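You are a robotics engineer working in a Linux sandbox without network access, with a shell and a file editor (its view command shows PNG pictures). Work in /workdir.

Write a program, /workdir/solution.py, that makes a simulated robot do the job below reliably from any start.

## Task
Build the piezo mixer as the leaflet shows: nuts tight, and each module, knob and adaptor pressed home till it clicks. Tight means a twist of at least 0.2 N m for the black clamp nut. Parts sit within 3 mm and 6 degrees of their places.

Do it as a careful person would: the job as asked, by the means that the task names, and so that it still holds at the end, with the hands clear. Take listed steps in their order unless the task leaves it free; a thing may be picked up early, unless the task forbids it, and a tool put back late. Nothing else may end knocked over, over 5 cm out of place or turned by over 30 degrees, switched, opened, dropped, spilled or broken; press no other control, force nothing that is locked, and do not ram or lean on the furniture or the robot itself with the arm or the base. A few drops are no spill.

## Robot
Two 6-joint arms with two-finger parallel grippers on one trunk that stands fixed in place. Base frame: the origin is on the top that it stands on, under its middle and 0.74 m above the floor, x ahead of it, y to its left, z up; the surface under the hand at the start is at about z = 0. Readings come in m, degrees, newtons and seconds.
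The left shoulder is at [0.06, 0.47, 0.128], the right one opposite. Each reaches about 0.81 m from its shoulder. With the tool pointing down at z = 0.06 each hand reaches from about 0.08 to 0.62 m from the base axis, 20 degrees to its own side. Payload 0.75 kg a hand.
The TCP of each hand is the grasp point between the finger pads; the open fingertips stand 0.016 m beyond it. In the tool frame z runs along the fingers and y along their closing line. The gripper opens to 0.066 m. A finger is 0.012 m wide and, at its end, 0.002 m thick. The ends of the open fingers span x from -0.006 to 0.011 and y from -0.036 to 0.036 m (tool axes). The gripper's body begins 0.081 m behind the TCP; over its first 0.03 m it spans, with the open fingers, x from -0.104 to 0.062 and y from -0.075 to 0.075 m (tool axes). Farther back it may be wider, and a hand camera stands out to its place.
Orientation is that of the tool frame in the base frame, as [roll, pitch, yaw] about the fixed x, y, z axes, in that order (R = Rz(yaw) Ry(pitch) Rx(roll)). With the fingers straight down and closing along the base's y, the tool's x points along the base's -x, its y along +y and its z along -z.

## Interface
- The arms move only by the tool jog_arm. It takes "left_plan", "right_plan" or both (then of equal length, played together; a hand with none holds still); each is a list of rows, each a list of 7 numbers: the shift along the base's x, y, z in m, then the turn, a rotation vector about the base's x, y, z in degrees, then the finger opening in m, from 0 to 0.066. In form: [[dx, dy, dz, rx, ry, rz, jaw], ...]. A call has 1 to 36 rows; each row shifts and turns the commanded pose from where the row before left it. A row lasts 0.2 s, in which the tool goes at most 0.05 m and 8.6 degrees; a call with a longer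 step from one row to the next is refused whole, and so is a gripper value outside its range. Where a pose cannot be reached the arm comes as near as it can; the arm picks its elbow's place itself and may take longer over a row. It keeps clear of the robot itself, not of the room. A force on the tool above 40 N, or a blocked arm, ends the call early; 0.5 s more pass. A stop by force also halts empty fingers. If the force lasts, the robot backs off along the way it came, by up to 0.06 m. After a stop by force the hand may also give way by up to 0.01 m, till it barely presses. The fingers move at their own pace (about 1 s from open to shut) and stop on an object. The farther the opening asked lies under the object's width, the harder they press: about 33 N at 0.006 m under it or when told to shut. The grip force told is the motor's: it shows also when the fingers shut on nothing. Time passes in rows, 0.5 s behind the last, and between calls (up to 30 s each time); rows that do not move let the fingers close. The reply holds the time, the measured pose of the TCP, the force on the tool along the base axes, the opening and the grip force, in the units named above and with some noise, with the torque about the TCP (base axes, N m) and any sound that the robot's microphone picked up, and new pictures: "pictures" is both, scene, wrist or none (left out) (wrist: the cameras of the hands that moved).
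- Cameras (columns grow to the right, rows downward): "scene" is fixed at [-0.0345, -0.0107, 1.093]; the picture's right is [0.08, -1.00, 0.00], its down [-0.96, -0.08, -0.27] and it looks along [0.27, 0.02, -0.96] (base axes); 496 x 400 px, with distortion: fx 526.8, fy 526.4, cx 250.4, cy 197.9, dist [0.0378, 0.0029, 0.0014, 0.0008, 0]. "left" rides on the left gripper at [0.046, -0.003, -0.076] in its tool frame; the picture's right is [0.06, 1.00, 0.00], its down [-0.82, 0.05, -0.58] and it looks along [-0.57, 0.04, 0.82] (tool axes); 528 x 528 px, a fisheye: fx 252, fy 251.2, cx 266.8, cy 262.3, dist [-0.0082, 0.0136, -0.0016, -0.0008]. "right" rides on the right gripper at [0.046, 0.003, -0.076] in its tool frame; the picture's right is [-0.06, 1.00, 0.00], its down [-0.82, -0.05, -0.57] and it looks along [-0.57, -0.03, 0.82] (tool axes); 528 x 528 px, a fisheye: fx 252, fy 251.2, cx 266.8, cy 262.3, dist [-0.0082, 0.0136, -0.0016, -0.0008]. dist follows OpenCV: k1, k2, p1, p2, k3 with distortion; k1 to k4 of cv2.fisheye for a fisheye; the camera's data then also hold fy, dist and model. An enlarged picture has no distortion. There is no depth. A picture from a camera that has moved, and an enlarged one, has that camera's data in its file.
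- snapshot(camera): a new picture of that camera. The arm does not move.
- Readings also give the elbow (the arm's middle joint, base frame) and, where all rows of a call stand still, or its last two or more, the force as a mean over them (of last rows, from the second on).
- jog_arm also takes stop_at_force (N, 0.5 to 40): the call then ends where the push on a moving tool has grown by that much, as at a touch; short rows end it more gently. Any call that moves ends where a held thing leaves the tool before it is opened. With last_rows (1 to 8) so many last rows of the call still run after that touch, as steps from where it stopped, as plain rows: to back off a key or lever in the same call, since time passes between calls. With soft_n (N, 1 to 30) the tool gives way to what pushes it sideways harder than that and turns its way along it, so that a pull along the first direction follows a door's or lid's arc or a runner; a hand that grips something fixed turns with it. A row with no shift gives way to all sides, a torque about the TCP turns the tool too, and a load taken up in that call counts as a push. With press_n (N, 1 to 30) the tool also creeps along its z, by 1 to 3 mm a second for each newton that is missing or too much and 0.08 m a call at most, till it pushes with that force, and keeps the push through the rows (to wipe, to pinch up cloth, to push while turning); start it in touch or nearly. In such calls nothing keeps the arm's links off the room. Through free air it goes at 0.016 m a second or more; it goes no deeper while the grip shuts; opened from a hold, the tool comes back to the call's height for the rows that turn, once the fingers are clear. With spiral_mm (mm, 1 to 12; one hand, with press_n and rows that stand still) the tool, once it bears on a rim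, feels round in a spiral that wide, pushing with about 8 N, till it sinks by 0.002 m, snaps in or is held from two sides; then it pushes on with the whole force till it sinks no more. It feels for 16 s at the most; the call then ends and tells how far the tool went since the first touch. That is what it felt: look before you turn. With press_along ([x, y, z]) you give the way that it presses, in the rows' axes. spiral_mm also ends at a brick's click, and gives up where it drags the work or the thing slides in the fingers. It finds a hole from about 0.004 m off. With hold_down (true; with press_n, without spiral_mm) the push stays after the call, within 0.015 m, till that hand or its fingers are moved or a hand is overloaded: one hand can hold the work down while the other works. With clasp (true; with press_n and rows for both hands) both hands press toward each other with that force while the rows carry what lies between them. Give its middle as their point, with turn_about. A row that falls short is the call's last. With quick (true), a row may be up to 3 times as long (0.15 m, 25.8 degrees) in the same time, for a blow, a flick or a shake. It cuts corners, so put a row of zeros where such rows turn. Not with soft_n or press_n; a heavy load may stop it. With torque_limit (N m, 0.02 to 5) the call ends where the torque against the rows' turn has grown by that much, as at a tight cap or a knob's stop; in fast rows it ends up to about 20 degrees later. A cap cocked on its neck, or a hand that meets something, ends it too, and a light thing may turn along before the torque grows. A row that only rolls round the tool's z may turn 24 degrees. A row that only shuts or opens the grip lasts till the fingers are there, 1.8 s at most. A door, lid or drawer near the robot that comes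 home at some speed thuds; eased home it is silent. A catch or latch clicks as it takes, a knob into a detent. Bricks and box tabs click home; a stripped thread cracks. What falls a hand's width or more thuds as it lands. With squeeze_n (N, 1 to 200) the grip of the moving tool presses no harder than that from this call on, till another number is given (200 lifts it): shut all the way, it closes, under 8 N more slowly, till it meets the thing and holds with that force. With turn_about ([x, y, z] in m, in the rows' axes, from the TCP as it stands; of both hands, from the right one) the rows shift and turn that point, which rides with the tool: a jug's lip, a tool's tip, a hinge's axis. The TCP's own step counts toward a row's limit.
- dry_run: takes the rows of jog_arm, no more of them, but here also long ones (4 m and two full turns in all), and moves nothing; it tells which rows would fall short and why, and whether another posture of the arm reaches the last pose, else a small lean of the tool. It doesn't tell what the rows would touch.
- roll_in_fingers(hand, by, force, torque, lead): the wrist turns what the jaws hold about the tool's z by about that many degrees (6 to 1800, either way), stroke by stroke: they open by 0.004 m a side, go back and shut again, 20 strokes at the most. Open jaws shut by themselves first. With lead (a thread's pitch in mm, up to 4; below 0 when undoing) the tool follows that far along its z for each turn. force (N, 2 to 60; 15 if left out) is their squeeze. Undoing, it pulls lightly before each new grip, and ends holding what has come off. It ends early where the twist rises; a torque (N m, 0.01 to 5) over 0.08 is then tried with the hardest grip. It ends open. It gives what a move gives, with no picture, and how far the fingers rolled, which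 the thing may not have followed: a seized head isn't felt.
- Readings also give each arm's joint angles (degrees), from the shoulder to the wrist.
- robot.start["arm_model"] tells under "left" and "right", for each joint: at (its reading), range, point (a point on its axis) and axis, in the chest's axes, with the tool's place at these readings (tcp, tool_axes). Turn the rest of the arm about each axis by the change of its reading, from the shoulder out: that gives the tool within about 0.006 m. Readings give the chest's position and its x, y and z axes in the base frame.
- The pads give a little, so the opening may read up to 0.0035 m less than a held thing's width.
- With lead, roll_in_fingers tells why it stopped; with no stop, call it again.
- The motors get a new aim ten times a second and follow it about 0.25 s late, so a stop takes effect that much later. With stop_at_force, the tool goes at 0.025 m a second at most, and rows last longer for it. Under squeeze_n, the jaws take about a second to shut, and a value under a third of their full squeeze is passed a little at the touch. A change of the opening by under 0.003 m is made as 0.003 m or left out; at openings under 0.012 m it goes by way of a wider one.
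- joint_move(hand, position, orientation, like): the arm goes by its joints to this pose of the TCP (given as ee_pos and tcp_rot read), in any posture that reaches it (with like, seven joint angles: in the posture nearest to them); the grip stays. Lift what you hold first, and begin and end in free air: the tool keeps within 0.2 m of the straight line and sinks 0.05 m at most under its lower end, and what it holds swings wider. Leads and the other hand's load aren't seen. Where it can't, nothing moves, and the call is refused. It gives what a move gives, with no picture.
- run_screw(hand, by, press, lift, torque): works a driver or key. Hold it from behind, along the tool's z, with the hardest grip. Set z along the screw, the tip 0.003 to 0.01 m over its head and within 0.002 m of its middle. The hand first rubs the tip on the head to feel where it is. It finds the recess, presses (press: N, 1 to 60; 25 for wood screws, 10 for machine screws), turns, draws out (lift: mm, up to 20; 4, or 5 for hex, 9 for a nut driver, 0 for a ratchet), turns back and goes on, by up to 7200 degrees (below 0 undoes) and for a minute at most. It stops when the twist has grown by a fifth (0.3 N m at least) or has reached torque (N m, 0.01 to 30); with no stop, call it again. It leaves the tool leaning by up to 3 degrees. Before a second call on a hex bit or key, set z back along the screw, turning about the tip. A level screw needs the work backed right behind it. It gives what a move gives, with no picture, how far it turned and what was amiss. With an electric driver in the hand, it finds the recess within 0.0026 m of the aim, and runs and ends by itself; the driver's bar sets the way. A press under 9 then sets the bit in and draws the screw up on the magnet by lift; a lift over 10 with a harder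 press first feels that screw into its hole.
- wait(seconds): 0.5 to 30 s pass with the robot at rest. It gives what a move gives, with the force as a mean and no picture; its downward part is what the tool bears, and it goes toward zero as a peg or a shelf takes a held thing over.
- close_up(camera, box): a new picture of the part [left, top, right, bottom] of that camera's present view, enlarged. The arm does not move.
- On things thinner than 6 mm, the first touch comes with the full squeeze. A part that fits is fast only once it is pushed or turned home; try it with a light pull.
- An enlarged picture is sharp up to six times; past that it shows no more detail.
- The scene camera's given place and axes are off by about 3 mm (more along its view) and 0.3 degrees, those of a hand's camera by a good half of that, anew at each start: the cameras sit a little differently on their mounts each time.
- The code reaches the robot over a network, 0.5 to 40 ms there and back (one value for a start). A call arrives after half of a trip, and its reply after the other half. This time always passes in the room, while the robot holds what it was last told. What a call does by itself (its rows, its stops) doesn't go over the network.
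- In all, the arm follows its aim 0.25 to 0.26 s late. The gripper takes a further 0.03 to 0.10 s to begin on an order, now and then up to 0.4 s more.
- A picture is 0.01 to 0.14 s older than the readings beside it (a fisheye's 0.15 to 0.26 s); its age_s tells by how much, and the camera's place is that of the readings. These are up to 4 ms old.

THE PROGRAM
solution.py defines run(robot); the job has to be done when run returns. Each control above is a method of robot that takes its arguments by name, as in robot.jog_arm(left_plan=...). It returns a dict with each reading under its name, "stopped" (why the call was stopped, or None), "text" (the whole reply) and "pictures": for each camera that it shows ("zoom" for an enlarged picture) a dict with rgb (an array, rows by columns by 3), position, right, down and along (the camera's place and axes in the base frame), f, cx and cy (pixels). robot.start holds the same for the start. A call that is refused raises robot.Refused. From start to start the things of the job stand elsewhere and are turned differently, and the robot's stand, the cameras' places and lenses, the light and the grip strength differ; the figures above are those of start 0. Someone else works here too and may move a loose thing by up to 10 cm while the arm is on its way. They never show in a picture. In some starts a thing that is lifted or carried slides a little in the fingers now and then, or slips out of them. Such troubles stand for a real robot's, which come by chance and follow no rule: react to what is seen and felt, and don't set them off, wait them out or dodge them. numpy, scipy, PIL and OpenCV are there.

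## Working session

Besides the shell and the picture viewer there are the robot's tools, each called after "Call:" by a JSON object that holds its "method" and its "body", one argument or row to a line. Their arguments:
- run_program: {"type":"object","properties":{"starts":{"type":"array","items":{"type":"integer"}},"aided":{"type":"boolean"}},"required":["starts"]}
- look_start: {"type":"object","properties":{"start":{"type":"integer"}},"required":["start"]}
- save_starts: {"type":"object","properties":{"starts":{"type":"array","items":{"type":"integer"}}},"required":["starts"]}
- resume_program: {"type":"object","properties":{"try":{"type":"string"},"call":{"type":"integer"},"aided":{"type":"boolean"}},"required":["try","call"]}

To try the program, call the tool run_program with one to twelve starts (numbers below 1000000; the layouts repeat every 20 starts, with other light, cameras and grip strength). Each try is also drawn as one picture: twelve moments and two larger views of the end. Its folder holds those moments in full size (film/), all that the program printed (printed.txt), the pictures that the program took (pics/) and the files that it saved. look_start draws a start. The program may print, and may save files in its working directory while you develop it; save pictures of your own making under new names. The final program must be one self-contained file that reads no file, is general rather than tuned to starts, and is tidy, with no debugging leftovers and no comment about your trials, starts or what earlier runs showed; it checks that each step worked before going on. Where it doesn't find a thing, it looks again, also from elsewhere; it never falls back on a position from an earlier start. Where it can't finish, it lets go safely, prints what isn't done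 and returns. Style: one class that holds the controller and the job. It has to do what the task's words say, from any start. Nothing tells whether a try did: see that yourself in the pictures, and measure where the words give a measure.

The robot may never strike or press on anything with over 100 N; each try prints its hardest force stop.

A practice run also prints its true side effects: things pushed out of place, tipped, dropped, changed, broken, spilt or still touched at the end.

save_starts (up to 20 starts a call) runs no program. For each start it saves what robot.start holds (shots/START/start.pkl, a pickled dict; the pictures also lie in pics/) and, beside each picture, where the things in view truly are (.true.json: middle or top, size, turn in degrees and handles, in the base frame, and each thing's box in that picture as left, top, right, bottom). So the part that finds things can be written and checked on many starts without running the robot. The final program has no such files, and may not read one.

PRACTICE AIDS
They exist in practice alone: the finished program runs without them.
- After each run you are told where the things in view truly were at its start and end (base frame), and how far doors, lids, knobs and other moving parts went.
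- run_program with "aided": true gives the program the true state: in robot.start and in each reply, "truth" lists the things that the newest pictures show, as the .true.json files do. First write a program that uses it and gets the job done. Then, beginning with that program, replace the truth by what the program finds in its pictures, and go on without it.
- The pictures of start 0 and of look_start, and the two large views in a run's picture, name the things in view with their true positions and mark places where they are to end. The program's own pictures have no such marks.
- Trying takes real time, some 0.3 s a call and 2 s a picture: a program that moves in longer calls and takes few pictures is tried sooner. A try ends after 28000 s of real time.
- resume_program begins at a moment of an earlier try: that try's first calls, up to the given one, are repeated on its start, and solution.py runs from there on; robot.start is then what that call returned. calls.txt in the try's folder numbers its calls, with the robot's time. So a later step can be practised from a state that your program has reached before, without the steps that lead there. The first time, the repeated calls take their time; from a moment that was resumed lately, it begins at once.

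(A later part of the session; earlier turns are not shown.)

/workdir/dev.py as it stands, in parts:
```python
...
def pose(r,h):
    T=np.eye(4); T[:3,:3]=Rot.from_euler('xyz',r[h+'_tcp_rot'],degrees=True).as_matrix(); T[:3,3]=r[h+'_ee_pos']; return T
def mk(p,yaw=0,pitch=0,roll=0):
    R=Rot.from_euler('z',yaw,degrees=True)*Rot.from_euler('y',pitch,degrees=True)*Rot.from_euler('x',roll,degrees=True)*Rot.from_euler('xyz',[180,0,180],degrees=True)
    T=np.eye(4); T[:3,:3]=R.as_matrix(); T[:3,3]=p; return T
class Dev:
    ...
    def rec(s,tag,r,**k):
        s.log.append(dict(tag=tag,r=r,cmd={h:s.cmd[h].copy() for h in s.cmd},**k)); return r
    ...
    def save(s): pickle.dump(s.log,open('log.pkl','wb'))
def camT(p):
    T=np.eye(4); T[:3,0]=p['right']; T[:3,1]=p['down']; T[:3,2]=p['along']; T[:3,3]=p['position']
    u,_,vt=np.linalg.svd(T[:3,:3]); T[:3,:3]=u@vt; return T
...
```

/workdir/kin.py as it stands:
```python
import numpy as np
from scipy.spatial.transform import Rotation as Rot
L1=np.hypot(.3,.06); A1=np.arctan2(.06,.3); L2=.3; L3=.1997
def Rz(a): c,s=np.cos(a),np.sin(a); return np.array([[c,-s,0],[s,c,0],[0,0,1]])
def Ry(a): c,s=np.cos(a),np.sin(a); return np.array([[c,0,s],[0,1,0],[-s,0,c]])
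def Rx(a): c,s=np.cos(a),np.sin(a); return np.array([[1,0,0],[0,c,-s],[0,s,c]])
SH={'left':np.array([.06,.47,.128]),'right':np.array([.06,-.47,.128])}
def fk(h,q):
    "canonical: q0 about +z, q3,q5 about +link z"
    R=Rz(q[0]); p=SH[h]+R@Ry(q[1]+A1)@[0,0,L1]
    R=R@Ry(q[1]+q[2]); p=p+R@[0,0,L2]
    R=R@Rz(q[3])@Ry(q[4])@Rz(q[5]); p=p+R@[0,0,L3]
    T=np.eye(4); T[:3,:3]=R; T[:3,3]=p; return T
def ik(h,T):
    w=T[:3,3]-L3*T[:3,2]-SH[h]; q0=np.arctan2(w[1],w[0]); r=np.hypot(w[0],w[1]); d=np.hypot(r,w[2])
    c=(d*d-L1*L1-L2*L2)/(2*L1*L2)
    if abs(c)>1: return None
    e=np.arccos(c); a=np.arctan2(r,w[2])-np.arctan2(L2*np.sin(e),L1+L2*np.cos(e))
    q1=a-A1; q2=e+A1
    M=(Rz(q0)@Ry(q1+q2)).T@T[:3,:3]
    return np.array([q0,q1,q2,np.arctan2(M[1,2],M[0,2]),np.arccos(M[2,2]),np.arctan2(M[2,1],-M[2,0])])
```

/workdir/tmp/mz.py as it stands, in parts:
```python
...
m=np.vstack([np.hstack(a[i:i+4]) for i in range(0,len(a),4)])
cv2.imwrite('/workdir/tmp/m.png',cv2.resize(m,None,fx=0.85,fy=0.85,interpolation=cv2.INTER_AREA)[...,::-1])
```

```bash
cd /workdir; mkdir -p src; cat > src/geo.py <<'E'
import itertools
from types import SimpleNamespace

import cv2
import numpy as np
from scipy.optimize import least_squares
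from scipy.spatial.transform import Rotation

# ---------------------------------------------------------------- poses
# Lengths are in mm and angles in degrees; a pose is a 4 x 4 matrix.

X, Y, Z = np.eye(3)


def unit(v):
    return v / np.maximum(np.linalg.norm(v, axis=-1, keepdims=True), 1e-12)


def pose(at=(0, 0, 0), turn=(0, 0, 0)):
    """The pose at a point, turned by a rotation vector or a rotation matrix."""
    result = np.eye(4)
    turn = np.asarray(turn, float)
    result[:3, :3] = turn if turn.ndim == 2 else cv2.Rodrigues(np.radians(turn))[0]
    result[:3, 3] = at
    return result


def inverse(frame):
    return pose(-frame[:3, :3].T @ frame[:3, 3], frame[:3, :3].T)


def carry(frame, points):
    return np.asarray(points, float) @ frame[:3, :3].T + frame[:3, 3]


def shifted(frame, by):
    return pose(frame[:3, 3] + by, frame[:3, :3])


def turn_of(frame):
    return Rotation.from_matrix(frame[:3, :3]).as_rotvec(degrees=True)


def offset(start, end):
    """Shift and turn from one pose to another, in the axes of the first."""
    step = inverse(start) @ end
    return np.r_[step[:3, 3], turn_of(step)]


def angle_between(a, b):
    return np.degrees(np.arccos(np.clip(unit(a) @ unit(b), -1, 1)))


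def heading(v):
    return np.degrees(np.arctan2(v[1], v[0]))


def wrapped(angle):
    return (angle + 180) % 360 - 180


# ---------------------------------------------------------------- cameras

def view_of(picture):
    """A picture with its lens and its camera's pose as the robot reads it."""
    axes = np.column_stack([picture["right"], picture["down"], picture["along"]])
    u, _, vt = np.linalg.svd(axes)
    return SimpleNamespace(
        rgb=picture["rgb"],
        soft=cv2.GaussianBlur(picture["rgb"].astype(np.float32), (0, 0), 0.9),
        size=np.array(picture["rgb"].shape[1::-1]),
        focal=np.array([picture["f"], picture.get("fy", picture["f"])]),
        centre=np.array([picture["cx"], picture["cy"]]),
        lens=picture.get("model"),
        dist=picture.get("dist"),
        pose=pose(1000 * np.asarray(picture["position"]), u @ vt),
        ridges={})


def project(view, points):
    """Pixels of points given in the camera's frame."""
    flat, depth = points[:, :2], points[:, 2:]
    if view.lens == "fisheye":
        radius = np.maximum(np.linalg.norm(flat, axis=1, keepdims=True), 1e-9)
        theta = np.arctan2(radius, depth)
        flat = flat / radius * theta * np.polyval([*view.dist[::-1], 1], np.minimum(theta, 1.3) ** 2)
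    else:
        flat = flat / np.maximum(depth, 1e-3)
        if view.lens == "radial":
            k1, k2, p1, p2, k3 = view.dist
            x, y = np.clip(flat, -2, 2).T
            r2 = x * x + y * y
            flat = flat * np.polyval([k3, k2, k1, 1], r2)[:, None] + np.column_stack(
                [2 * p1 * x * y + p2 * (r2 + 2 * x * x), p1 * (r2 + 2 * y * y) + 2 * p2 * x * y])
    return flat * view.focal + view.centre


def rays(view, pixels):
    """Unit directions, in the camera's frame, of pixels."""
    aim = np.asarray(pixels, float).reshape(-1, 2)
    flat = (aim - view.centre) / view.focal
    for _ in range(4 if view.lens else 1):
        if view.lens == "fisheye":
            theta = np.linalg.norm(flat, axis=1, keepdims=True)
            result = np.hstack([flat * np.sinc(theta / np.pi), np.cos(theta)])
        else:
            result = unit(np.column_stack([flat, np.ones(len(flat))]))
        flat = flat + (aim - project(view, result)) / view.focal
    return result


def in_picture(view, pixels, margin=4):
    inside = np.all((pixels > margin) & (pixels < view.size - 1 - margin), axis=1)
    if view.lens == "fisheye":
        inside &= np.linalg.norm((pixels - view.centre) / view.focal, axis=1) < 1.04
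    return inside


def sample(image, pixels):
    """Interpolated values of an image at an array of pixels."""
    grid = pixels.reshape(len(pixels), -1, 2).astype(np.float32)
    values = cv2.remap(image, grid, None, cv2.INTER_LINEAR, borderMode=cv2.BORDER_REPLICATE)
    return values.reshape(pixels.shape[:-1] + image.shape[2:])


# ---------------------------------------------------------------- shapes

def line_points(a, b, step):
    a, b = np.array(a, float), np.array(b, float)
    count = max(1, round(np.linalg.norm(b - a) / step))
    return np.hstack([a + np.outer((np.arange(count) + 0.5) / count, b - a), np.tile(unit(b - a), (count, 1))])


def frame_points(x0, x1, y0, y1, z, step):
    corners = [(x0, y0, z), (x1, y0, z), (x1, y1, z), (x0, y1, z)]
    return np.vstack([line_points(corners[i - 1], corners[i], step) for i in range(4)])


def ring_points(x, y, radius, z, step):
    angles = np.linspace(0, 2 * np.pi, max(10, round(2 * np.pi * radius / step)), endpoint=False)
    c, s, zero = np.cos(angles), np.sin(angles), np.zeros(len(angles))
    return np.column_stack([x + radius * c, y + radius * s, z + zero, -s, c, zero])


def shape(step, boxes=(), rods=(), frames=(), rings=()):
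    """A solid of boxes (x0, x1, y0, y1, z0, z1) and upright rods (x, y, radius, z0, z1).

    Its edges, and the frames and rings drawn on it, are sampled as points with tangents.
    """
    edges = [frame_points(*frame, step) for frame in frames] + [ring_points(*ring, step) for ring in rings]
    for x0, x1, y0, y1, z0, z1 in boxes:
        edges += [frame_points(x0, x1, y0, y1, z, step) for z in (z0, z1)]
        edges += [line_points((x, y, z0), (x, y, z1), step) for x in (x0, x1) for y in (y0, y1)]
    for x, y, radius, z0, z1 in rods:
        edges += [ring_points(x, y, radius, z, step) for z in (z0, z1)]
    edges = np.vstack(edges)
    low, high = edges[:, :3].min(axis=0), edges[:, :3].max(axis=0)
    return SimpleNamespace(step=step, boxes=np.array(boxes, float).reshape(-1, 3, 2), rods=rods, edges=edges,
                           low=low, high=high, middle=(low + high) / 2, radius=np.linalg.norm(high - low) / 2)


def cast(solid, eye, directions, shrink=0.0):
    """For each piece of a shape and each ray from the eye: how many direction lengths away it is hit."""
    d = np.where(np.abs(directions) < 1e-9, 1e-9, directions)
    hits = []
    for box in solid.boxes:
        a, b = (box[:, 0] + shrink - eye) / d, (box[:, 1] - shrink - eye) / d
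        near, far = np.minimum(a, b).max(axis=1), np.maximum(a, b).min(axis=1)
        hits.append(np.where((near < far) & (near > 0), near, np.inf))
    for x, y, radius, z0, z1 in solid.rods:
        away = eye[:2] - (x, y)
        square = (d[:, :2] ** 2).sum(axis=1)
        middle = -(d[:, :2] @ away) / square
        half = np.sqrt(np.maximum(middle ** 2 - (away @ away - (radius - shrink) ** 2) / square, 0))
        a, b = (z0 + shrink - eye[2]) / d[:, 2], (z1 - shrink - eye[2]) / d[:, 2]
        near, far = np.maximum(middle - half, np.minimum(a, b)), np.minimum(middle + half, np.maximum(a, b))
        hits.append(np.where((near < far) & (near > 0), near, np.inf))
    return np.array(hits)


def covered(others, points, shrink=0.0):
    """Which points of the camera's frame lie behind one of the (shape, pose in that frame) pairs."""
    result = np.zeros(len(points), bool)
    for solid, frame in others:
        back = inverse(frame)
        result |= cast(solid, back[:3, 3], points @ back[:3, :3].T, shrink).min(axis=0) < 1
    return result


def visible_edges(view, solid, frame, others=()):
    """The edge samples that the camera sees of a shape whose pose in the camera's frame is given."""
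    eye = inverse(frame)[:3, 3]
    edges = [solid.edges]
    for x, y, radius, z0, z1 in solid.rods:
        away = eye[:2] - (x, y)
        if np.linalg.norm(away) > 1.2 * radius:
            spread = np.arccos(radius / np.linalg.norm(away))
            for angle in np.arctan2(away[1], away[0]) + np.array([-spread, spread]):
                foot = (x + radius * np.cos(angle), y + radius * np.sin(angle))
                edges.append(line_points((*foot, z0), (*foot, z1), solid.step))
    edges = np.vstack(edges)
    edges = edges[in_picture(view, project(view, carry(frame, edges[:, :3])))]
    edges = edges[cast(solid, eye, edges[:, :3] - eye, 0.03).min(axis=0) > 1]
    return edges[~covered(others, carry(frame, edges[:, :3]), -1.0)]


def edge_pixels(view, frame, edges):
    """Pixels and image normals of edge samples."""
    pixels = project(view, carry(frame, edges[:, :3]))
    along = unit(project(view, carry(frame, edges[:, :3] + 0.1 * edges[:, 3:])) - pixels)
    return pixels, along[:, ::-1] * (1, -1)


# ---------------------------------------------------------------- fitting shapes to pictures

def find_edges(view, pixels, normals, reach):
    """How far along each normal the picture's edge lies, and how clear it is (0 to 1)."""
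    steps = np.arange(-np.ceil(reach) - 2, np.ceil(reach) + 3)
    line = pixels[:, None] + steps[:, None] * normals[:, None]
    along = 1.5 * normals[:, None, ::-1] * (1, -1)
    profile = (sample(view.soft, line) + sample(view.soft, line + along) + sample(view.soft, line - along)) / 3
    slope = np.linalg.norm(profile[:, 2:] - profile[:, :-2], axis=2) / 2
    before, here, after = slope[:, :-2], slope[:, 1:-1], slope[:, 2:]
    steps = steps[2:-2]
    clear = np.where((here >= before) & (here > after), here ** 2 / (here ** 2 + 16), 0)
    pick = np.arange(len(pixels)), np.argmax(
        clear * (here + 1) ** 0.2 * np.exp(-0.8 * (steps / reach) ** 2), axis=1)
    bend = np.minimum(before[pick] - 2 * here[pick] + after[pick], -1e-6)
    return steps[pick[1]] + np.clip((before[pick] - after[pick]) / (2 * bend), -0.5, 0.5), clear[pick]


def fit_edges(sights, solid, start, spread, reaches=(10, 7, 5, 3.5, 2.5, 2), anchor=None):
    """Move a shape until its edges lie on those in the pictures.

    sights are (view, camera pose, things in the way) and start is the shape's pose, all in one frame.
    spread tells how far the result may be from the anchor, by shift and turn in the shape's own axes.
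    The result holds the pose, the share of the visible edges that were found, and their number.
    """
    frame, anchor = start, start if anchor is None else anchor
    stiffness = np.diag(1 / np.asarray(spread, float) ** 2)
    result = SimpleNamespace(pose=start, share=0.0, count=0, sure=stiffness)
    for reach in reaches:
        slopes, gaps, clears = [], [], []
        for view, camera, others in sights:
            back = inverse(camera)
            local = back @ frame
            edges = visible_edges(view, solid, local, [(s, back @ f) for s, f in others])
            if len(edges) < 4:
                continue
            pixels, normals = edge_pixels(view, local, edges)
            gap, clear = find_edges(view, pixels, normals, reach)
            pull = np.column_stack([((project(view, carry(local, edges[:, :3] + 0.01 * axis)) - pixels)
                                     * normals).sum(axis=1) / 0.01 for axis in (X, Y, Z)])
            slopes.append(np.hstack([pull, np.radians(np.cross(edges[:, :3], pull))]))
            gaps.append(gap)
            clears.append(clear)
        if not slopes:
            return SimpleNamespace(pose=start, share=0.0, count=0, sure=stiffness)
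        slope, gap, clear = np.vstack(slopes), np.concatenate(gaps), np.concatenate(clears)
        drawn = offset(frame, anchor)
        step = np.zeros(6)
        for scale in np.maximum(reach * np.array([0.8, 0.4, 0.25, 0.2]), 0.6):
            weight = clear / (1 + ((gap - slope @ step) / scale) ** 2) ** 2 / (2 * scale) ** 2
            sure = slope.T @ (weight[:, None] * slope) + stiffness
            step = np.linalg.solve(sure, slope.T @ (weight * gap) + stiffness @ drawn)
        frame = frame @ pose(step[:3], step[3:])
        found = np.minimum(2 * clear, 1) * np.exp(-0.5 * (gap - slope @ step) ** 2)
        result = SimpleNamespace(pose=frame, share=found.mean(), count=found.sum(), sure=sure)
    return result


def ridge_maps(view, shrink):
    """How clearly an edge runs through each pixel of the shrunken picture, for eight directions."""
    if shrink not in view.ridges:
        small = cv2.resize(view.soft, None, fx=1 / shrink, fy=1 / shrink, interpolation=cv2.INTER_AREA)
        gx, gy = (cv2.Sobel(small, cv2.CV_32F, *order, scale=1 / 8) for order in ((1, 0), (0, 1)))
        xx, xy, yy = (gx * gx).sum(axis=2), (gx * gy).sum(axis=2), (gy * gy).sum(axis=2)
        maps = []
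        for angle in np.arange(8) * np.pi / 4:
            lead = np.maximum((xx - yy) * np.float32(np.cos(angle)) + xy * np.float32(2 * np.sin(angle)), 0)
            maps.append(cv2.GaussianBlur(lead / (xx + yy + 25), (0, 0), 0.8))
        view.ridges[shrink] = np.array(maps)
    return view.ridges[shrink]


def slide_edges(view, solid, frame, others, reach, shrink, keep=3):
    """The best few (score, pose) found by sliding a shape's outline over the picture by up to reach pixels."""
    edges = visible_edges(view, solid, frame, others)
    if len(edges) < 6:
        return []
    edges = edges[::1 + len(edges) // 400]
    pixels, normals = edge_pixels(view, frame, edges)
    span = int(np.ceil(reach / shrink))
    maps = np.pad(ridge_maps(view, shrink), ((0, 0), (span, span + 1), (span, span + 1)))
    cells = np.round((pixels + 0.5) / shrink - 0.5).astype(int)
    bins = np.round(np.arctan2(normals[:, 1], normals[:, 0]) / (np.pi / 8)).astype(int) % 8
    score = np.zeros((2 * span + 1, 2 * span + 1), np.float32)
    for (u, v), direction in zip(cells, bins):
        score += maps[direction, v:v + 2 * span + 1, u:u + 2 * span + 1]
    rows, columns = np.nonzero(score == cv2.dilate(score, np.ones((5, 5))))
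    middle = pixels.mean(axis=0)
    found = []
    for i in np.argsort(-score[rows, columns])[:keep]:
        before, after = rays(view, [middle, middle + shrink * (np.array([columns[i], rows[i]]) - span)])
        pivot = carry(frame, edges[:, :3]).mean(axis=0)
        moved = pose(turn=unit(np.cross(before, after)) * angle_between(before, after))
        found.append((score[rows[i], columns[i]] / len(edges), shifted(frame, carry(moved, pivot) - pivot)))
    return found
E
cat > dbg.py <<'E'
import sys; sys.path.insert(0,'/workdir/src')
from geo import *
import pickle
np.set_printoptions(precision=2,suppress=True,linewidth=200)
def draw(view,solid,local,others=(),im=None,col=(255,0,255)):
    if im is None: im=view.rgb.copy()
    e=visible_edges(view,solid,local,others)
    if len(e):
        for p in project(view,carry(local,e[:,:3])): cv2.circle(im,tuple(int(round(x*16)) for x in p),16,col,-1,cv2.LINE_AA,4)
    return im
def mont(a,n=4,scale=1.0,fn='/workdir/tmp/m.png',size=528):
    b=[]
    for i,z in enumerate(a):
        im=np.zeros((size,size,3),np.uint8); z=z[:size,:size]; im[:z.shape[0],:z.shape[1]]=z; cv2.putText(im,str(i),(5,20),0,0.7,(255,0,255),2); b.append(im)
    while len(b)%n: b.append(b[0]*0)
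    m=np.vstack([np.hstack(b[i:i+n]) for i in range(0,len(b),n)])
    cv2.imwrite(fn,cv2.resize(m,None,fx=scale,fy=scale,interpolation=cv2.INTER_AREA)[...,::-1])
def tcp(r,h): return pose(1000*np.array(r[h+'_ee_pos']),Rotation.from_euler('xyz',r[h+'_tcp_rot'],degrees=True).as_matrix())
E
cat > tmp/c1.py <<'E'
import sys; sys.path.insert(0,'/workdir')
from dbg import *
def console(p):
    return shape(5,boxes=[(-p['L'],p['L'],-p['W'],p['W'],-p['H'],0)],
      frames=[(p['s0'],p['s1'],y-p['sw'],y+p['sw'],0) for y in 36*np.arange(-2,3)]+[(p['l0'],p['l1'],y-p['lw'],y+p['lw'],0) for y in 36*np.arange(-2,3)],
      rings=[(p['jx'],y,p['jr'],0) for y in 36*np.arange(-1,3)]+[(p['tx'],y,p['tr'],0) for y in (-p['ty'],p['ty'])])
P=dict(L=75,W=122,H=30,s0=-12,s1=52.5,sw=12.3,l0=-34.5,l1=-26.5,lw=12.5,jx=-53,jr=7,tx=57,ty=106,tr=7)
if __name__=='__main__':
  C=console(P)
  L=pickle.load(open('runs/005_start4/log.pkl','rb'))
  out=[];W=pose((370,-40,40)); res=[]
  import time
  for l in L:
    if l['tag'] in('snap','zoom'):
        v=view_of(l['r']['pictures']['right' if l['tag']=='snap' else 'zoom'])
        t=time.time()
        loc=inverse(v.pose)@W
        c=[]
        for yaw in(-4,0,4): c+=slide_edges(v,C,loc@pose(turn=(0,0,yaw)),(),45,2)
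        c.sort(key=lambda x:-x[0])
        fs=[fit_edges([(v,np.eye(4),())],C,f,[20,20,20,8,8,8],reaches=(14,12,10,8,6,5,3.5,2.5,2)) for s,f in c[:4]]
        f=max(fs,key=lambda f:f.count)
        T=tcp(l['last'],'right'); true=W@inverse(f.pose)@inverse(v.pose)@T
        print(l['tag'],round(f.share,2),int(f.count),true[:3,3]-T[:3,3],offset(T,true)[3:],round(time.time()-t,2))
        res.append((v,f.pose,f.share,l['tag']))
        if l['tag']=='snap': out.append(draw(v,C,f.pose))
  mont(out[:8],scale=0.9); pickle.dump(res,open('tmp/c1.pkl','wb'))
E
python3 tmp/c1.py
```

```text
snap 0.4 209 [ 7.34  6.13 -7.97] [ 1.95  2.69 -2.52] 0.08
zoom 0.36 184 [ 7.36 34.74  8.94] [ 0.87  2.72 -2.51] 0.06
snap 0.3 137 [22.37 -1.57  3.74] [-4.21 -3.06 -2.81] 0.07
zoom 0.32 135 [-3.23  7.28  0.45] [ 1.13 -3.27 -2.82] 0.05
snap 0.4 186 [ 0.29  2.03 -7.96] [-0.97  1.47 -4.28] 0.07
zoom 0.34 129 [21.18  1.76 -1.64] [ 4.21  1.57 -2.86] 0.05
snap 0.37 132 [24.01 -2.03 -0.9 ] [-4.31  1.16 -3.16] 0.06
zoom 0.35 97 [ 6.95 -1.27 -1.69] [-3.37  1.13 -2.66] 0.05
snap 0.47 197 [ 21.     1.64 -10.23] [ 1.94  0.76 -2.74] 0.07
zoom 0.38 152 [19.86  2.11 -8.12] [ 2.12  1.75 -2.66] 0.06
snap 0.41 215 [ 8.48  3.17 -7.15] [ 2.3   2.79 -1.92] 0.07
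zoom 0.38 107 [ 8.26  2.28 -7.1 ] [ 1.77  2.87 -2.08] 0.05
snap 0.32 130 [21.66  3.84 13.38] [ 0.67  0.07 -3.59] 0.07
zoom 0.3 108 [-4.67  5.86 -6.6 ] [ 1.02 -4.29 -3.59] 0.06
snap 0.47 250 [ 19.73  -0.05 -20.58] [-0.34 -7.75 -4.  ] 0.07
zoom 0.39 86 [  3.57 -29.03  -5.51] [ 1.47 -1.29 -2.01] 0.04
snap 0.48 110 [37.72  4.91 14.64] [ 1.93 -2.31 -3.13] 0.05
zoom 0.4 43 [25.13  4.18  1.01] [-0.99  1.7  -4.1 ] 0.03
snap 0.72 367 [44.48  1.46 -8.98] [ 1.56  1.24 -3.25] 0.07
zoom 0.48 88 [ 14.5    2.75 -14.89] [ 0.78 -0.37 -3.77] 0.04
snap 0.71 361 [ 41.29   1.13 -11.39] [ 0.04  1.57 -3.7 ] 0.07
zoom 0.73 354 [ 41.38   1.14 -11.5 ] [ 0.14  1.68 -3.67] 0.06
```

View /workdir/tmp/m.png

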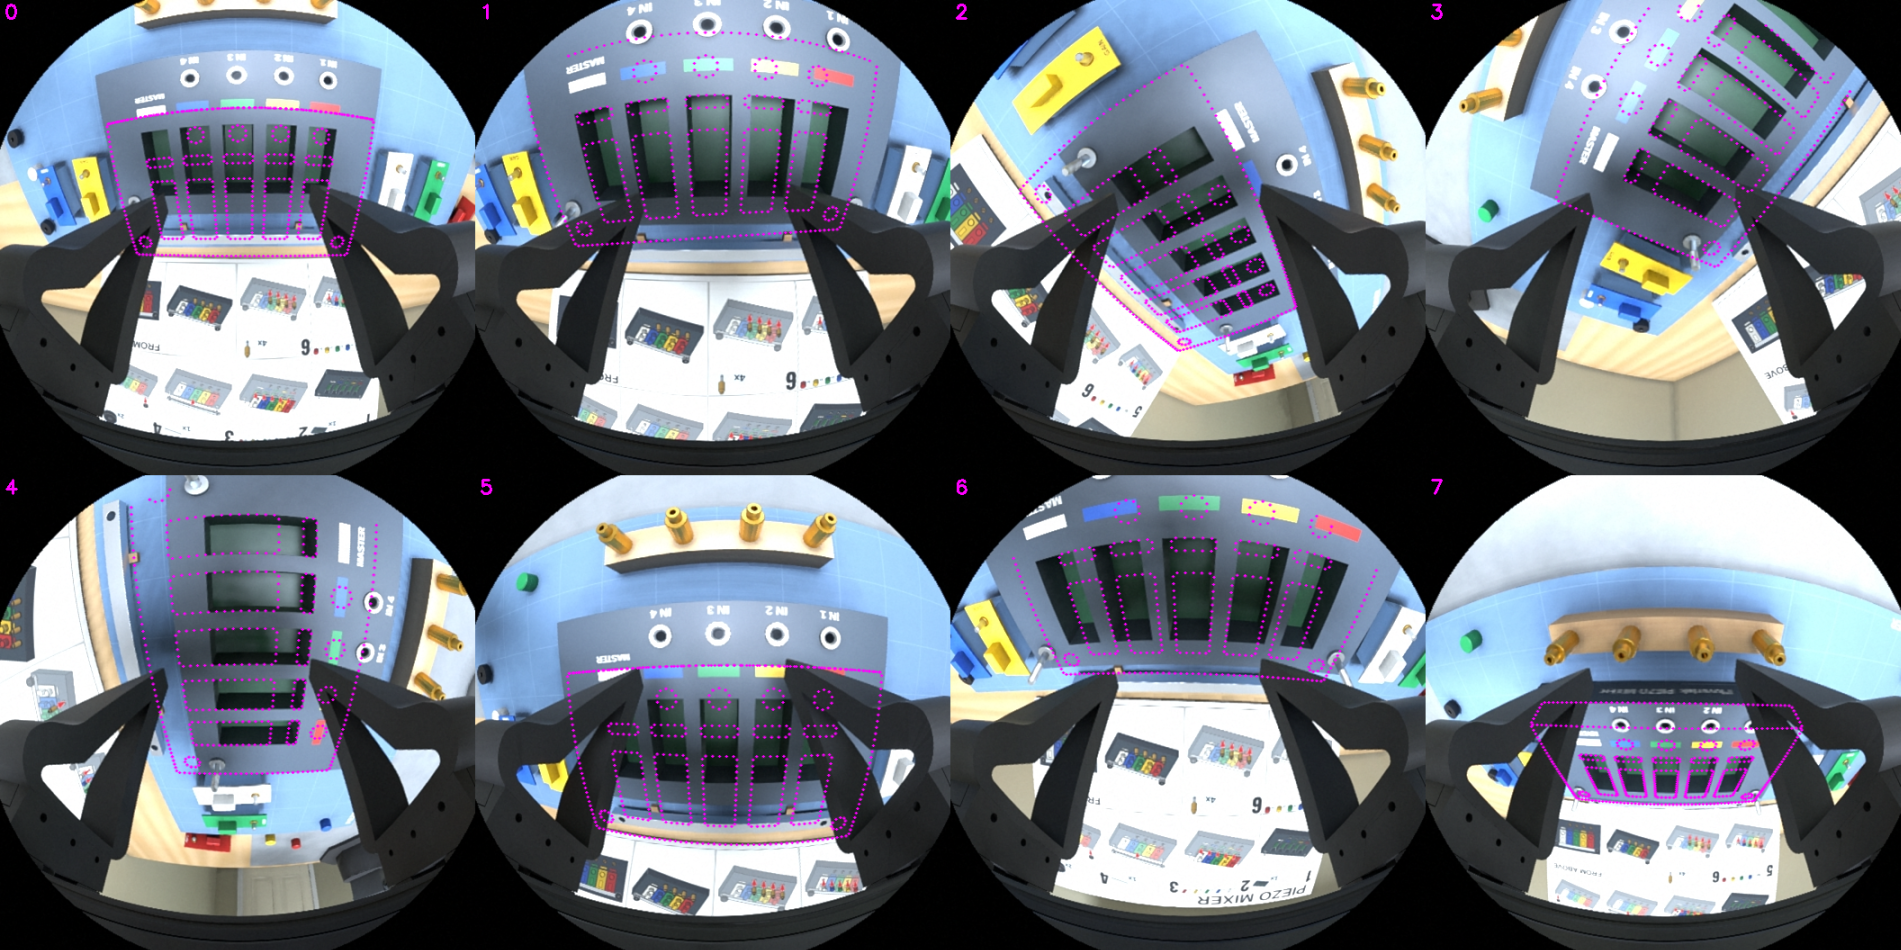

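```bash
cd /workdir; sed -i 's/pose((370,-40,40))/pose((322,-40,40))/' tmp/c1.py; python3 tmp/c1.py
cat >> dbg.py <<'E'
def calib(make,P,free,obs,reaches=(5,4,3,2,2),others=None):
    """obs: list of (view, local pose). make(P, step)->shape. Gauss-Newton on dims with poses eliminated."""
    P=dict(P); obs=[list(o) for o in obs]
    for reach in reaches:
        S=make(P); H=np.zeros((len(free),)*2); g=np.zeros(len(free)); tot=[]
        Sd=[make({**P,k:P[k]+1e-3}) for k in free]
        for o in obs:
            v=o[0]
            f=fit_edges([(v,np.eye(4),())],S,o[1],[20]*3+[8]*3,reaches=(reach,reach*.7)); o[1]=f.pose; loc=f.pose
            def alle(s):
                eye=inverse(loc)[:3,3]; edges=[s.edges]
                for x,y,radius,z0,z1 in s.rods:
                    away=eye[:2]-(x,y); spread=np.arccos(min(1,radius/np.linalg.norm(away)))
                    for a in np.arctan2(away[1],away[0])+np.array([-spread,spread]):
                        foot=(x+radius*np.cos(a),y+radius*np.sin(a)); edges.append(line_points((*foot,z0),(*foot,z1),s.step))
                return np.vstack(edges)
            e=alle(S); eye=inverse(loc)[:3,3]
            ok=in_picture(v,project(v,carry(loc,e[:,:3])))&(cast(S,eye,e[:,:3]-eye,0.03).min(axis=0)>1)
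            px,n=edge_pixels(v,loc,e[ok]); gap,cl=find_edges(v,px,n,reach)
            pull=np.column_stack([((project(v,carry(loc,e[ok,:3]+0.01*a))-px)*n).sum(1)/0.01 for a in (X,Y,Z)])
            Jp=np.hstack([pull,np.radians(np.cross(e[ok,:3],pull))])
            cols=[]
            for s in Sd:
                e2=alle(s)
                cols.append((pull*(e2-e)[ok,:3]).sum(1)/1e-3 if e2.shape==e.shape else np.zeros(ok.sum()))
            Jd=np.column_stack(cols)
            w=cl/(1+(gap/max(0.8,reach*.4))**2)**2
            A=Jp.T@(w[:,None]*Jp)+1e-3*np.eye(6); B=Jp.T@(w[:,None]*Jd)
            H+=Jd.T@(w[:,None]*Jd)-B.T@np.linalg.solve(A,B); g+=Jd.T@(w*gap)-B.T@np.linalg.solve(A,Jp.T@(w*gap)); tot.append(f.share)
        d=np.linalg.solve(H+np.eye(len(free))*1,g)
        for k,x in zip(free,d): P[k]+=x
    print({k:round(float(P[k]),2) for k in P},np.round(tot,2))
    return P,obs
E
cat > tmp/c2.py <<'E'
from c1 import *
res=pickle.load(open('tmp/c1.pkl','rb'))
for tag in('snap','zoom'):
    calib(console,P,list(P),[(v,f) for v,f,s,t in res if t==tag and s>0.45],reaches=(6,5,4,4,3,3,2,2,2,2))
E
python3 tmp/c2.py
```

```text
snap 0.79 371 [-3.4   4.02 -9.12] [ 1.12 -3.   -2.52] 0.07
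zoom 0.67 292 [-1.4   3.12 -8.77] [ 0.88 -1.94 -2.59] 0.06
snap 0.71 284 [-2.42  3.38 -9.47] [ 1.27 -2.54 -2.8 ] 0.06
zoom 0.58 179 [-1.52  2.19 -9.38] [ 0.7  -1.71 -2.78] 0.05
snap 0.71 332 [-3.27  2.37 -8.74] [ 2.25 -0.17 -3.  ] 0.06
zoom 0.65 246 [-2.41  2.23 -8.52] [ 1.9   0.28 -3.01] 0.05
snap 0.79 247 [-0.89  1.83 -8.21] [-1.34 -2.62 -3.08] 0.05
zoom 0.65 167 [-0.65  2.31 -8.36] [-1.1  -2.56 -2.99] 0.04
snap 0.74 313 [ -4.54   2.04 -10.07] [ 1.87  0.98 -2.69] 0.06
zoom 0.67 260 [ -4.51   1.87 -10.31] [ 2.05  0.98 -2.65] 0.05
snap 0.63 294 [ -3.98   2.28 -12.33] [ 1.53 -2.85 -1.96] 0.06
zoom 0.53 161 [ -3.33   1.24 -11.3 ] [ 0.87 -2.1  -2.23] 0.05
snap 0.81 273 [-3.13  5.16 -6.53] [ 0.33 -2.83 -3.49] 0.06
zoom 0.72 155 [-2.52  5.44 -6.91] [ 0.52 -2.39 -3.45] 0.04
snap 0.68 358 [ -2.72   3.08 -11.79] [ 0.51 -3.65 -3.2 ] 0.07
zoom 0.54 187 [ -2.85   3.12 -13.36] [ 0.57 -4.12 -3.03] 0.05
snap 0.93 155 [-0.92  2.14 -9.25] [ 1.04 -2.18 -3.37] 0.04
zoom 0.86 61 [-0.75  0.71 -9.27] [ 0.14 -1.55 -3.41] 0.03
snap 0.63 319 [-10.57   2.3  -11.62] [ 2.41  0.68 -1.8 ] 0.07
zoom 0.61 92 [ -3.08   2.43 -14.36] [ 1.55 -0.35 -3.3 ] 0.04
snap 0.64 324 [-10.68   2.53 -12.99] [ 0.65  1.28 -2.92] 0.07
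zoom 0.73 354 [ -6.63   1.14 -11.49] [ 0.14  1.68 -3.67] 0.05
{'L': 74.93, 'W': 121.93, 'H': 32.96, 's0': -12.67, 's1': 52.46, 'sw': 12.56, 'l0': -34.33, 'l1': -26.82, 'lw': 13.26, 'jx': -54.53, 'jr': 7.61, 'tx': 57.34, 'ty': 107.37, 'tr': 6.23} [0.87 0.86 0.73 0.93 0.8  0.71 0.93 0.7  0.96 0.63 0.72]
{'L': 74.95, 'W': 122.03, 'H': 33.84, 's0': -12.68, 's1': 52.53, 'sw': 12.62, 'l0': -34.24, 'l1': -26.93, 'lw': 13.17, 'jx': -52.97, 'jr': 6.84, 'tx': 55.96, 'ty': 106.0, 'tr': 7.03} [0.81 0.85 0.73 0.88 0.82 0.67 0.94 0.64 0.95 0.61 0.74]
```

```bash
cd /workdir; cat > tmp/c3.py <<'E'
import sys; sys.path.insert(0,'/workdir')
from dbg import *
def module(p):
    return shape(2,boxes=[(-42.5,42.5,-p['pw'],p['pw'],0,p['t']),(p['b0'],p['b1'],-p['bw'],p['bw'],-p['bd'],0),(p['h0'],p['h1'],-p['hw'],p['hw'],p['t'],p['ht'])],
      rods=[(p['sx'],0,p['sr'],p['ct'],p['st']),(p['sx'],0,p['cr'],p['t'],p['ct'])])
P=dict(pw=17,t=3,b0=-32,b1=32,bw=12,bd=24,h0=-2,h1=22,hw=6,ht=21,sx=-22,sr=3,st=16,cr=5,ct=5)
if __name__=='__main__':
  M=module(P)
  L=pickle.load(open('runs/006_start0/log.pkl','rb'))
  out=[];res=[]
  for l in L:
    if l['tag'] in('green','yellow'):
        v=view_of(l['r']['pictures']['zoom'])
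        W=pose((383,230,25),(0,0,-3))@pose(turn=(-78,0,0)) if l['tag']=='green' else pose((370,-155,33),(0,0,-4))
        loc=inverse(v.pose)@W
        c=[]
        for yaw in(-8,-4,0,4,8):
          for dz in (-10,0,10): c+=slide_edges(v,M,inverse(v.pose)@pose(W[:3,3]+[0,0,dz],(0,0,yaw))@pose(turn=W[:3,:3]),(),110,4)
        c.sort(key=lambda x:-x[0])
        fs=[fit_edges([(v,np.eye(4),())],M,f,[20,20,20,8,8,8],reaches=(14,12,10,8,6,5,3.5,2.5,2)) for s,f in c[:6]]
        f=max(fs,key=lambda f:f.count); print(f.share,f.count)
        res.append((v,f.pose))
  P2,obs=calib(module,P,list(P),res,reaches=(12,10,8,8,6,6,5,4,4,3,3,2,2,2,2))
  mont([draw(v,module(P2),f) for v,f in obs],n=3)
E
python3 tmp/c3.py
```

```text
0.67406417060218 239.29278056377393
0.6996893538154052 221.10183580566803
0.8160732086122382 274.200598093712
0.6311856758312192 221.54617221675795
0.6753774430052544 181.67653216841342
0.5970323409989354 186.8711227326668
{'pw': 16.84, 't': 2.83, 'b0': -32.36, 'b1': 31.44, 'bw': 12.37, 'bd': 23.98, 'h0': -2.24, 'h1': 21.31, 'hw': 5.79, 'ht': 18.45, 'sx': -23.48, 'sr': 2.22, 'st': 14.01, 'cr': 4.62, 'ct': 4.73} [0.81 0.81 0.86 0.76 0.77 0.77]
```

View /workdir/tmp/m.png

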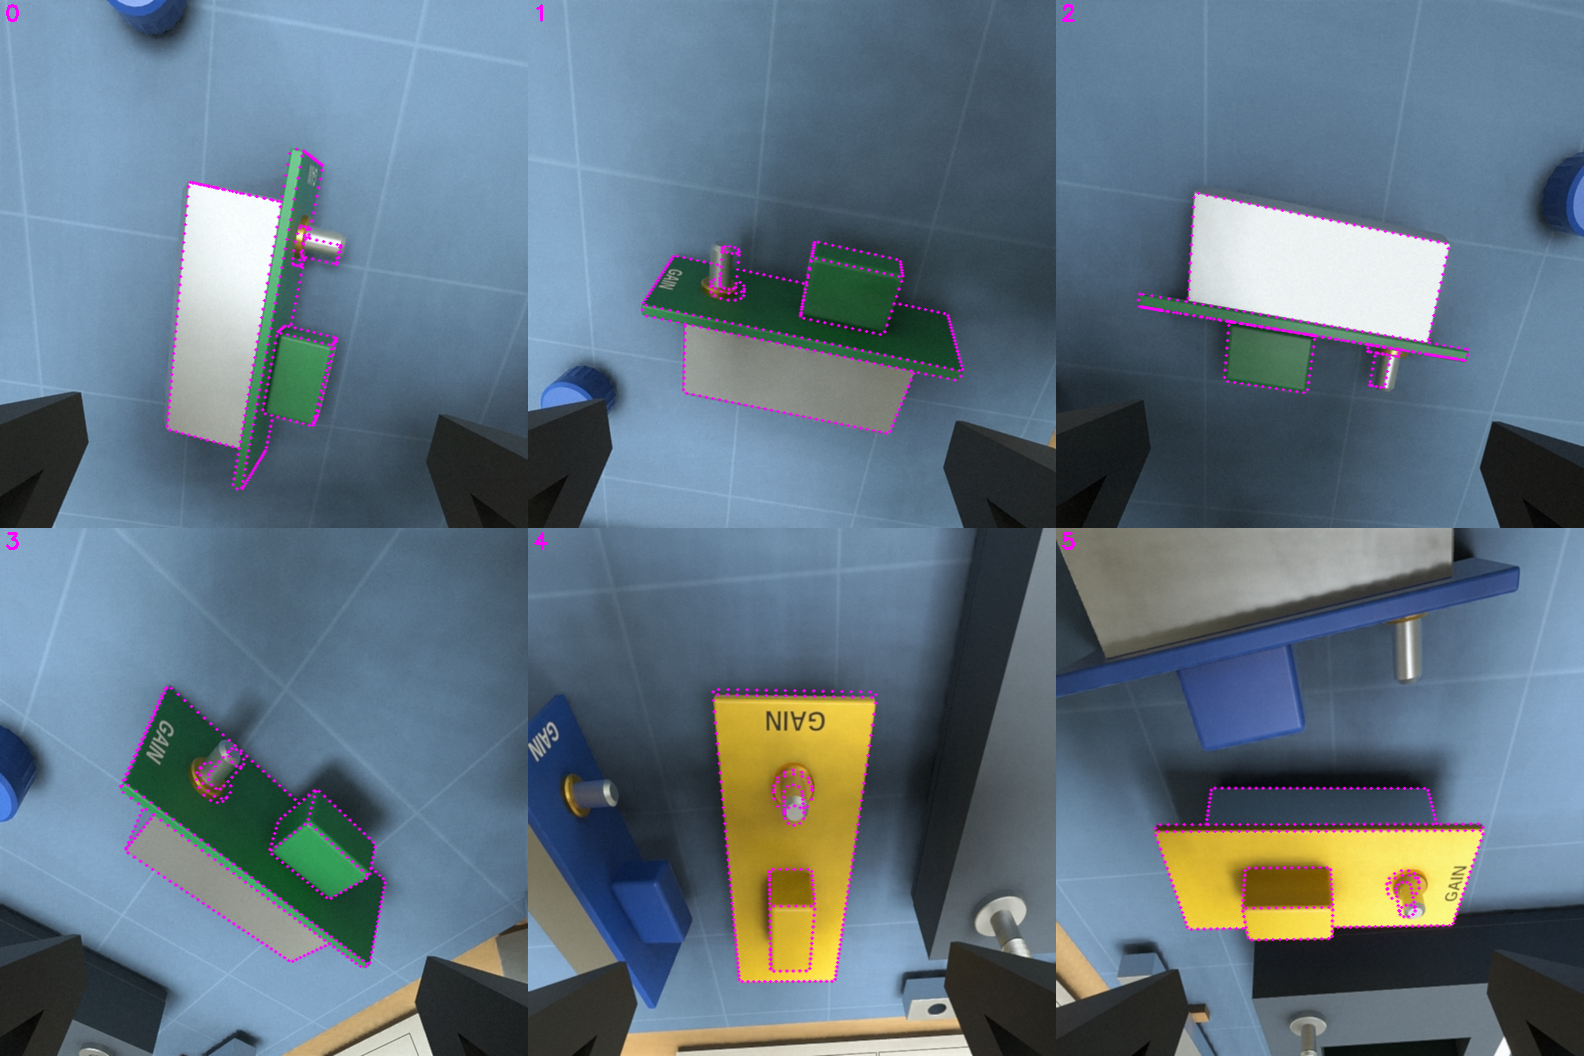

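```bash
cd /workdir
cat >> dev.py <<'E'
from kin import *
def goq(d,qs,n=None,hold=0,tag='goq',**kw):
    """qs: dict hand->target joint vector (rad); joint-space straight line"""
    q0={h:ik(h,d.cmd[h]) for h in qs}
    if n is None: n=max(int(np.ceil(np.abs(np.degrees(qs[h]-q0[h])*[1.3,1.3,1,1,1,1]).sum()/6.5)) for h in qs)
    plans={}
    for h in qs:
        rows=[];prev=d.cmd[h]
        for i in range(1,n+1):
            T=fk(h,q0[h]+(qs[h]-q0[h])*i/n)
            rows.append(list(T[:3,3]-prev[:3,3])+list(Rot.from_matrix(T[:3,:3]@prev[:3,:3].T).as_rotvec(degrees=True))+[d.jaw[h]]); prev=T
        d.cmd[h]=prev; plans[h+'_plan']=rows+[[0]*6+[d.jaw[h]]]*hold
    for i in range(0,n+hold,36):
        d.r=d.robot.jog_arm(**{k:v[i:i+36] for k,v in plans.items()},**kw)
        if d.r['stopped'] or 'out of reach' in d.r['text']: print('STOP',d.r['text'][:300])
    return d.rec(tag,d.r)
E
cat > solution.py <<'E'
import sys,os; sys.path.insert(0,'/workdir')
from dev import *
def run(robot):
    d=Dev(robot); rng=np.random.default_rng(int(robot.start['left_ee_pos'][1]*1e4))
    for k in range(14):
        qs={}
        for h,s in(('left',1),('right',-1)):
            while True:
                T=mk([rng.uniform(.18,.38),s*rng.uniform(.17,.36),rng.uniform(.17,.2)],rng.uniform(-90,90),rng.uniform(-12,12),rng.uniform(-12,12))
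                q=ik(h,T)
                if q is not None and abs(q[5])<2.8 and q[4]<2.0: break
            qs[h]=q
        goq(d,qs,hold=2,tag='far')
        for j in range(3):
            sg={h:rng.choice([-1,1],6) for h in qs}
            goq(d,{h:qs[h]-np.radians(sg[h]*[.6,1.6,1.2,2,2,1.5]) for h in qs},tag='back')
            goq(d,{h:qs[h]+np.radians(sg[h]*[.6,1.6,1.2,2,2,1.5]) for h in qs},n=4,hold=2,tag='step'); d.log[-1]['sg']=sg
    for l in d.log: l['r'].pop('truth',None)
    d.save()
E
```

```text
(no output)
```

Call:
{"method": "run_program", "body": {
  "starts": [10,23],
  "aided": true
}}

```text
start 10: the program ran to its end; ended at 197 s after 99 calls; force stops 0; side effects: none; picture: runs/007_start10/film.png
truly, at the start (base frame, m): locking bar middle [0.398, 0.01, 0.021], turned -90.0 degrees; red module middle [0.312, 0.323, 0.025], turned -143.0 degrees; yellow module middle [0.321, -0.155, 0.032], turned -94.0 degrees; green module middle [0.32, 0.245, 0.032], turned -88.0 degrees; blue module middle [0.322, -0.291, 0.025], turned -13.0 degrees; white module middle [0.32, 0.18, 0.032], turned -86.0 degrees; red gain knob middle [0.148, 0.214, 0.018], turned 74.0 degrees; yellow gain knob middle [0.201, 0.229, 0.018], turned -77.0 degrees; green gain knob middle [0.186, -0.374, 0.009], turned 71.0 degrees; blue gain knob middle [0.05, 0.225, 0.009], turned 110.0 degrees; white master knob middle [0.234, -0.27, 0.018], turned -114.0 degrees; gold jack adaptor middle [0.149, 0.076, 0.041], turned -88.0 degrees; gold jack adaptor middle [0.149, 0.032, 0.041], turned -89.0 degrees; gold jack adaptor middle [0.149, -0.012, 0.041], turned -91.0 degrees; gold jack adaptor middle [0.149, -0.056, 0.041], turned -91.0 degrees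; black clamp nut middle [0.408, -0.325, 0.016], turned 78.0 degrees
truly, at the end (base frame, m): locking bar middle [0.398, 0.01, 0.021], turned -90.0 degrees; red module middle [0.312, 0.323, 0.025], turned -143.0 degrees; yellow module middle [0.321, -0.155, 0.032], turned -94.0 degrees; green module middle [0.32, 0.245, 0.032], turned -88.0 degrees; blue module middle [0.322, -0.291, 0.025], turned -13.0 degrees; white module middle [0.32, 0.18, 0.032], turned -86.0 degrees; red gain knob middle [0.148, 0.214, 0.018], turned 74.0 degrees; yellow gain knob middle [0.201, 0.229, 0.018], turned -77.0 degrees; green gain knob middle [0.186, -0.374, 0.009], turned 71.0 degrees; blue gain knob middle [0.05, 0.225, 0.009], turned 110.0 degrees; white master knob middle [0.234, -0.27, 0.018], turned -114.0 degrees; gold jack adaptor middle [0.149, 0.076, 0.041], turned -88.0 degrees; gold jack adaptor middle [0.149, 0.032, 0.041], turned -89.0 degrees; gold jack adaptor middle [0.149, -0.012, 0.041], turned -91.0 degrees; gold jack adaptor middle [0.149, -0.056, 0.041], turned -91.0 degrees; black clamp nut middle [0.408, -0.325, 0.016], turned 78.0 degrees

start 23: the program ran to its end; ended at 185 s after 98 calls; force stops 0; side effects: none; picture: runs/007_start23/film.png
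truly, at the start (base frame, m): locking bar middle [0.498, -0.04, 0.021], turned -90.0 degrees; red module middle [0.461, 0.283, 0.025], turned 43.0 degrees; yellow module middle [0.42, -0.205, 0.032], turned -94.0 degrees; green module middle [0.42, 0.195, 0.032], turned -88.0 degrees; blue module middle [0.491, -0.313, 0.025], turned -67.0 degrees; white module middle [0.42, 0.13, 0.032], turned -86.0 degrees; red gain knob middle [0.298, 0.141, 0.018], turned 58.0 degrees; yellow gain knob middle [0.161, 0.232, 0.009], turned -79.0 degrees; green gain knob middle [0.259, -0.438, 0.009], turned 114.0 degrees; blue gain knob middle [0.274, 0.259, 0.018], turned 125.0 degrees; white master knob middle [0.257, -0.308, 0.018], turned 118.0 degrees; gold jack adaptor middle [0.249, 0.026, 0.041], turned -88.0 degrees; gold jack adaptor middle [0.249, -0.018, 0.041], turned -89.0 degrees; gold jack adaptor middle [0.249, -0.062, 0.041], turned -91.0 degrees; gold jack adaptor middle [0.249, -0.106, 0.041], turned -91.0 degrees; black clamp nut middle [0.51, -0.217, 0.016], turned -16.0 degrees
truly, at the end (base frame, m): locking bar middle [0.498, -0.04, 0.021], turned -90.0 degrees; red module middle [0.461, 0.283, 0.025], turned 43.0 degrees; yellow module middle [0.42, -0.205, 0.032], turned -94.0 degrees; green module middle [0.42, 0.195, 0.032], turned -88.0 degrees; blue module middle [0.491, -0.313, 0.025], turned -67.0 degrees; white module middle [0.42, 0.13, 0.032], turned -86.0 degrees; red gain knob middle [0.298, 0.141, 0.018], turned 58.0 degrees; yellow gain knob middle [0.161, 0.232, 0.009], turned -79.0 degrees; green gain knob middle [0.259, -0.438, 0.009], turned 114.0 degrees; blue gain knob middle [0.274, 0.259, 0.018], turned 125.0 degrees;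 white master knob middle [0.257, -0.308, 0.018], turned 118.0 degrees; gold jack adaptor middle [0.249, 0.026, 0.041], turned -88.0 degrees; gold jack adaptor middle [0.249, -0.018, 0.041], turned -89.0 degrees; gold jack adaptor middle [0.249, -0.062, 0.041], turned -91.0 degrees; gold jack adaptor middle [0.249, -0.106, 0.041], turned -91.0 degrees; black clamp nut middle [0.51, -0.217, 0.016], turned -16.0 degrees
```

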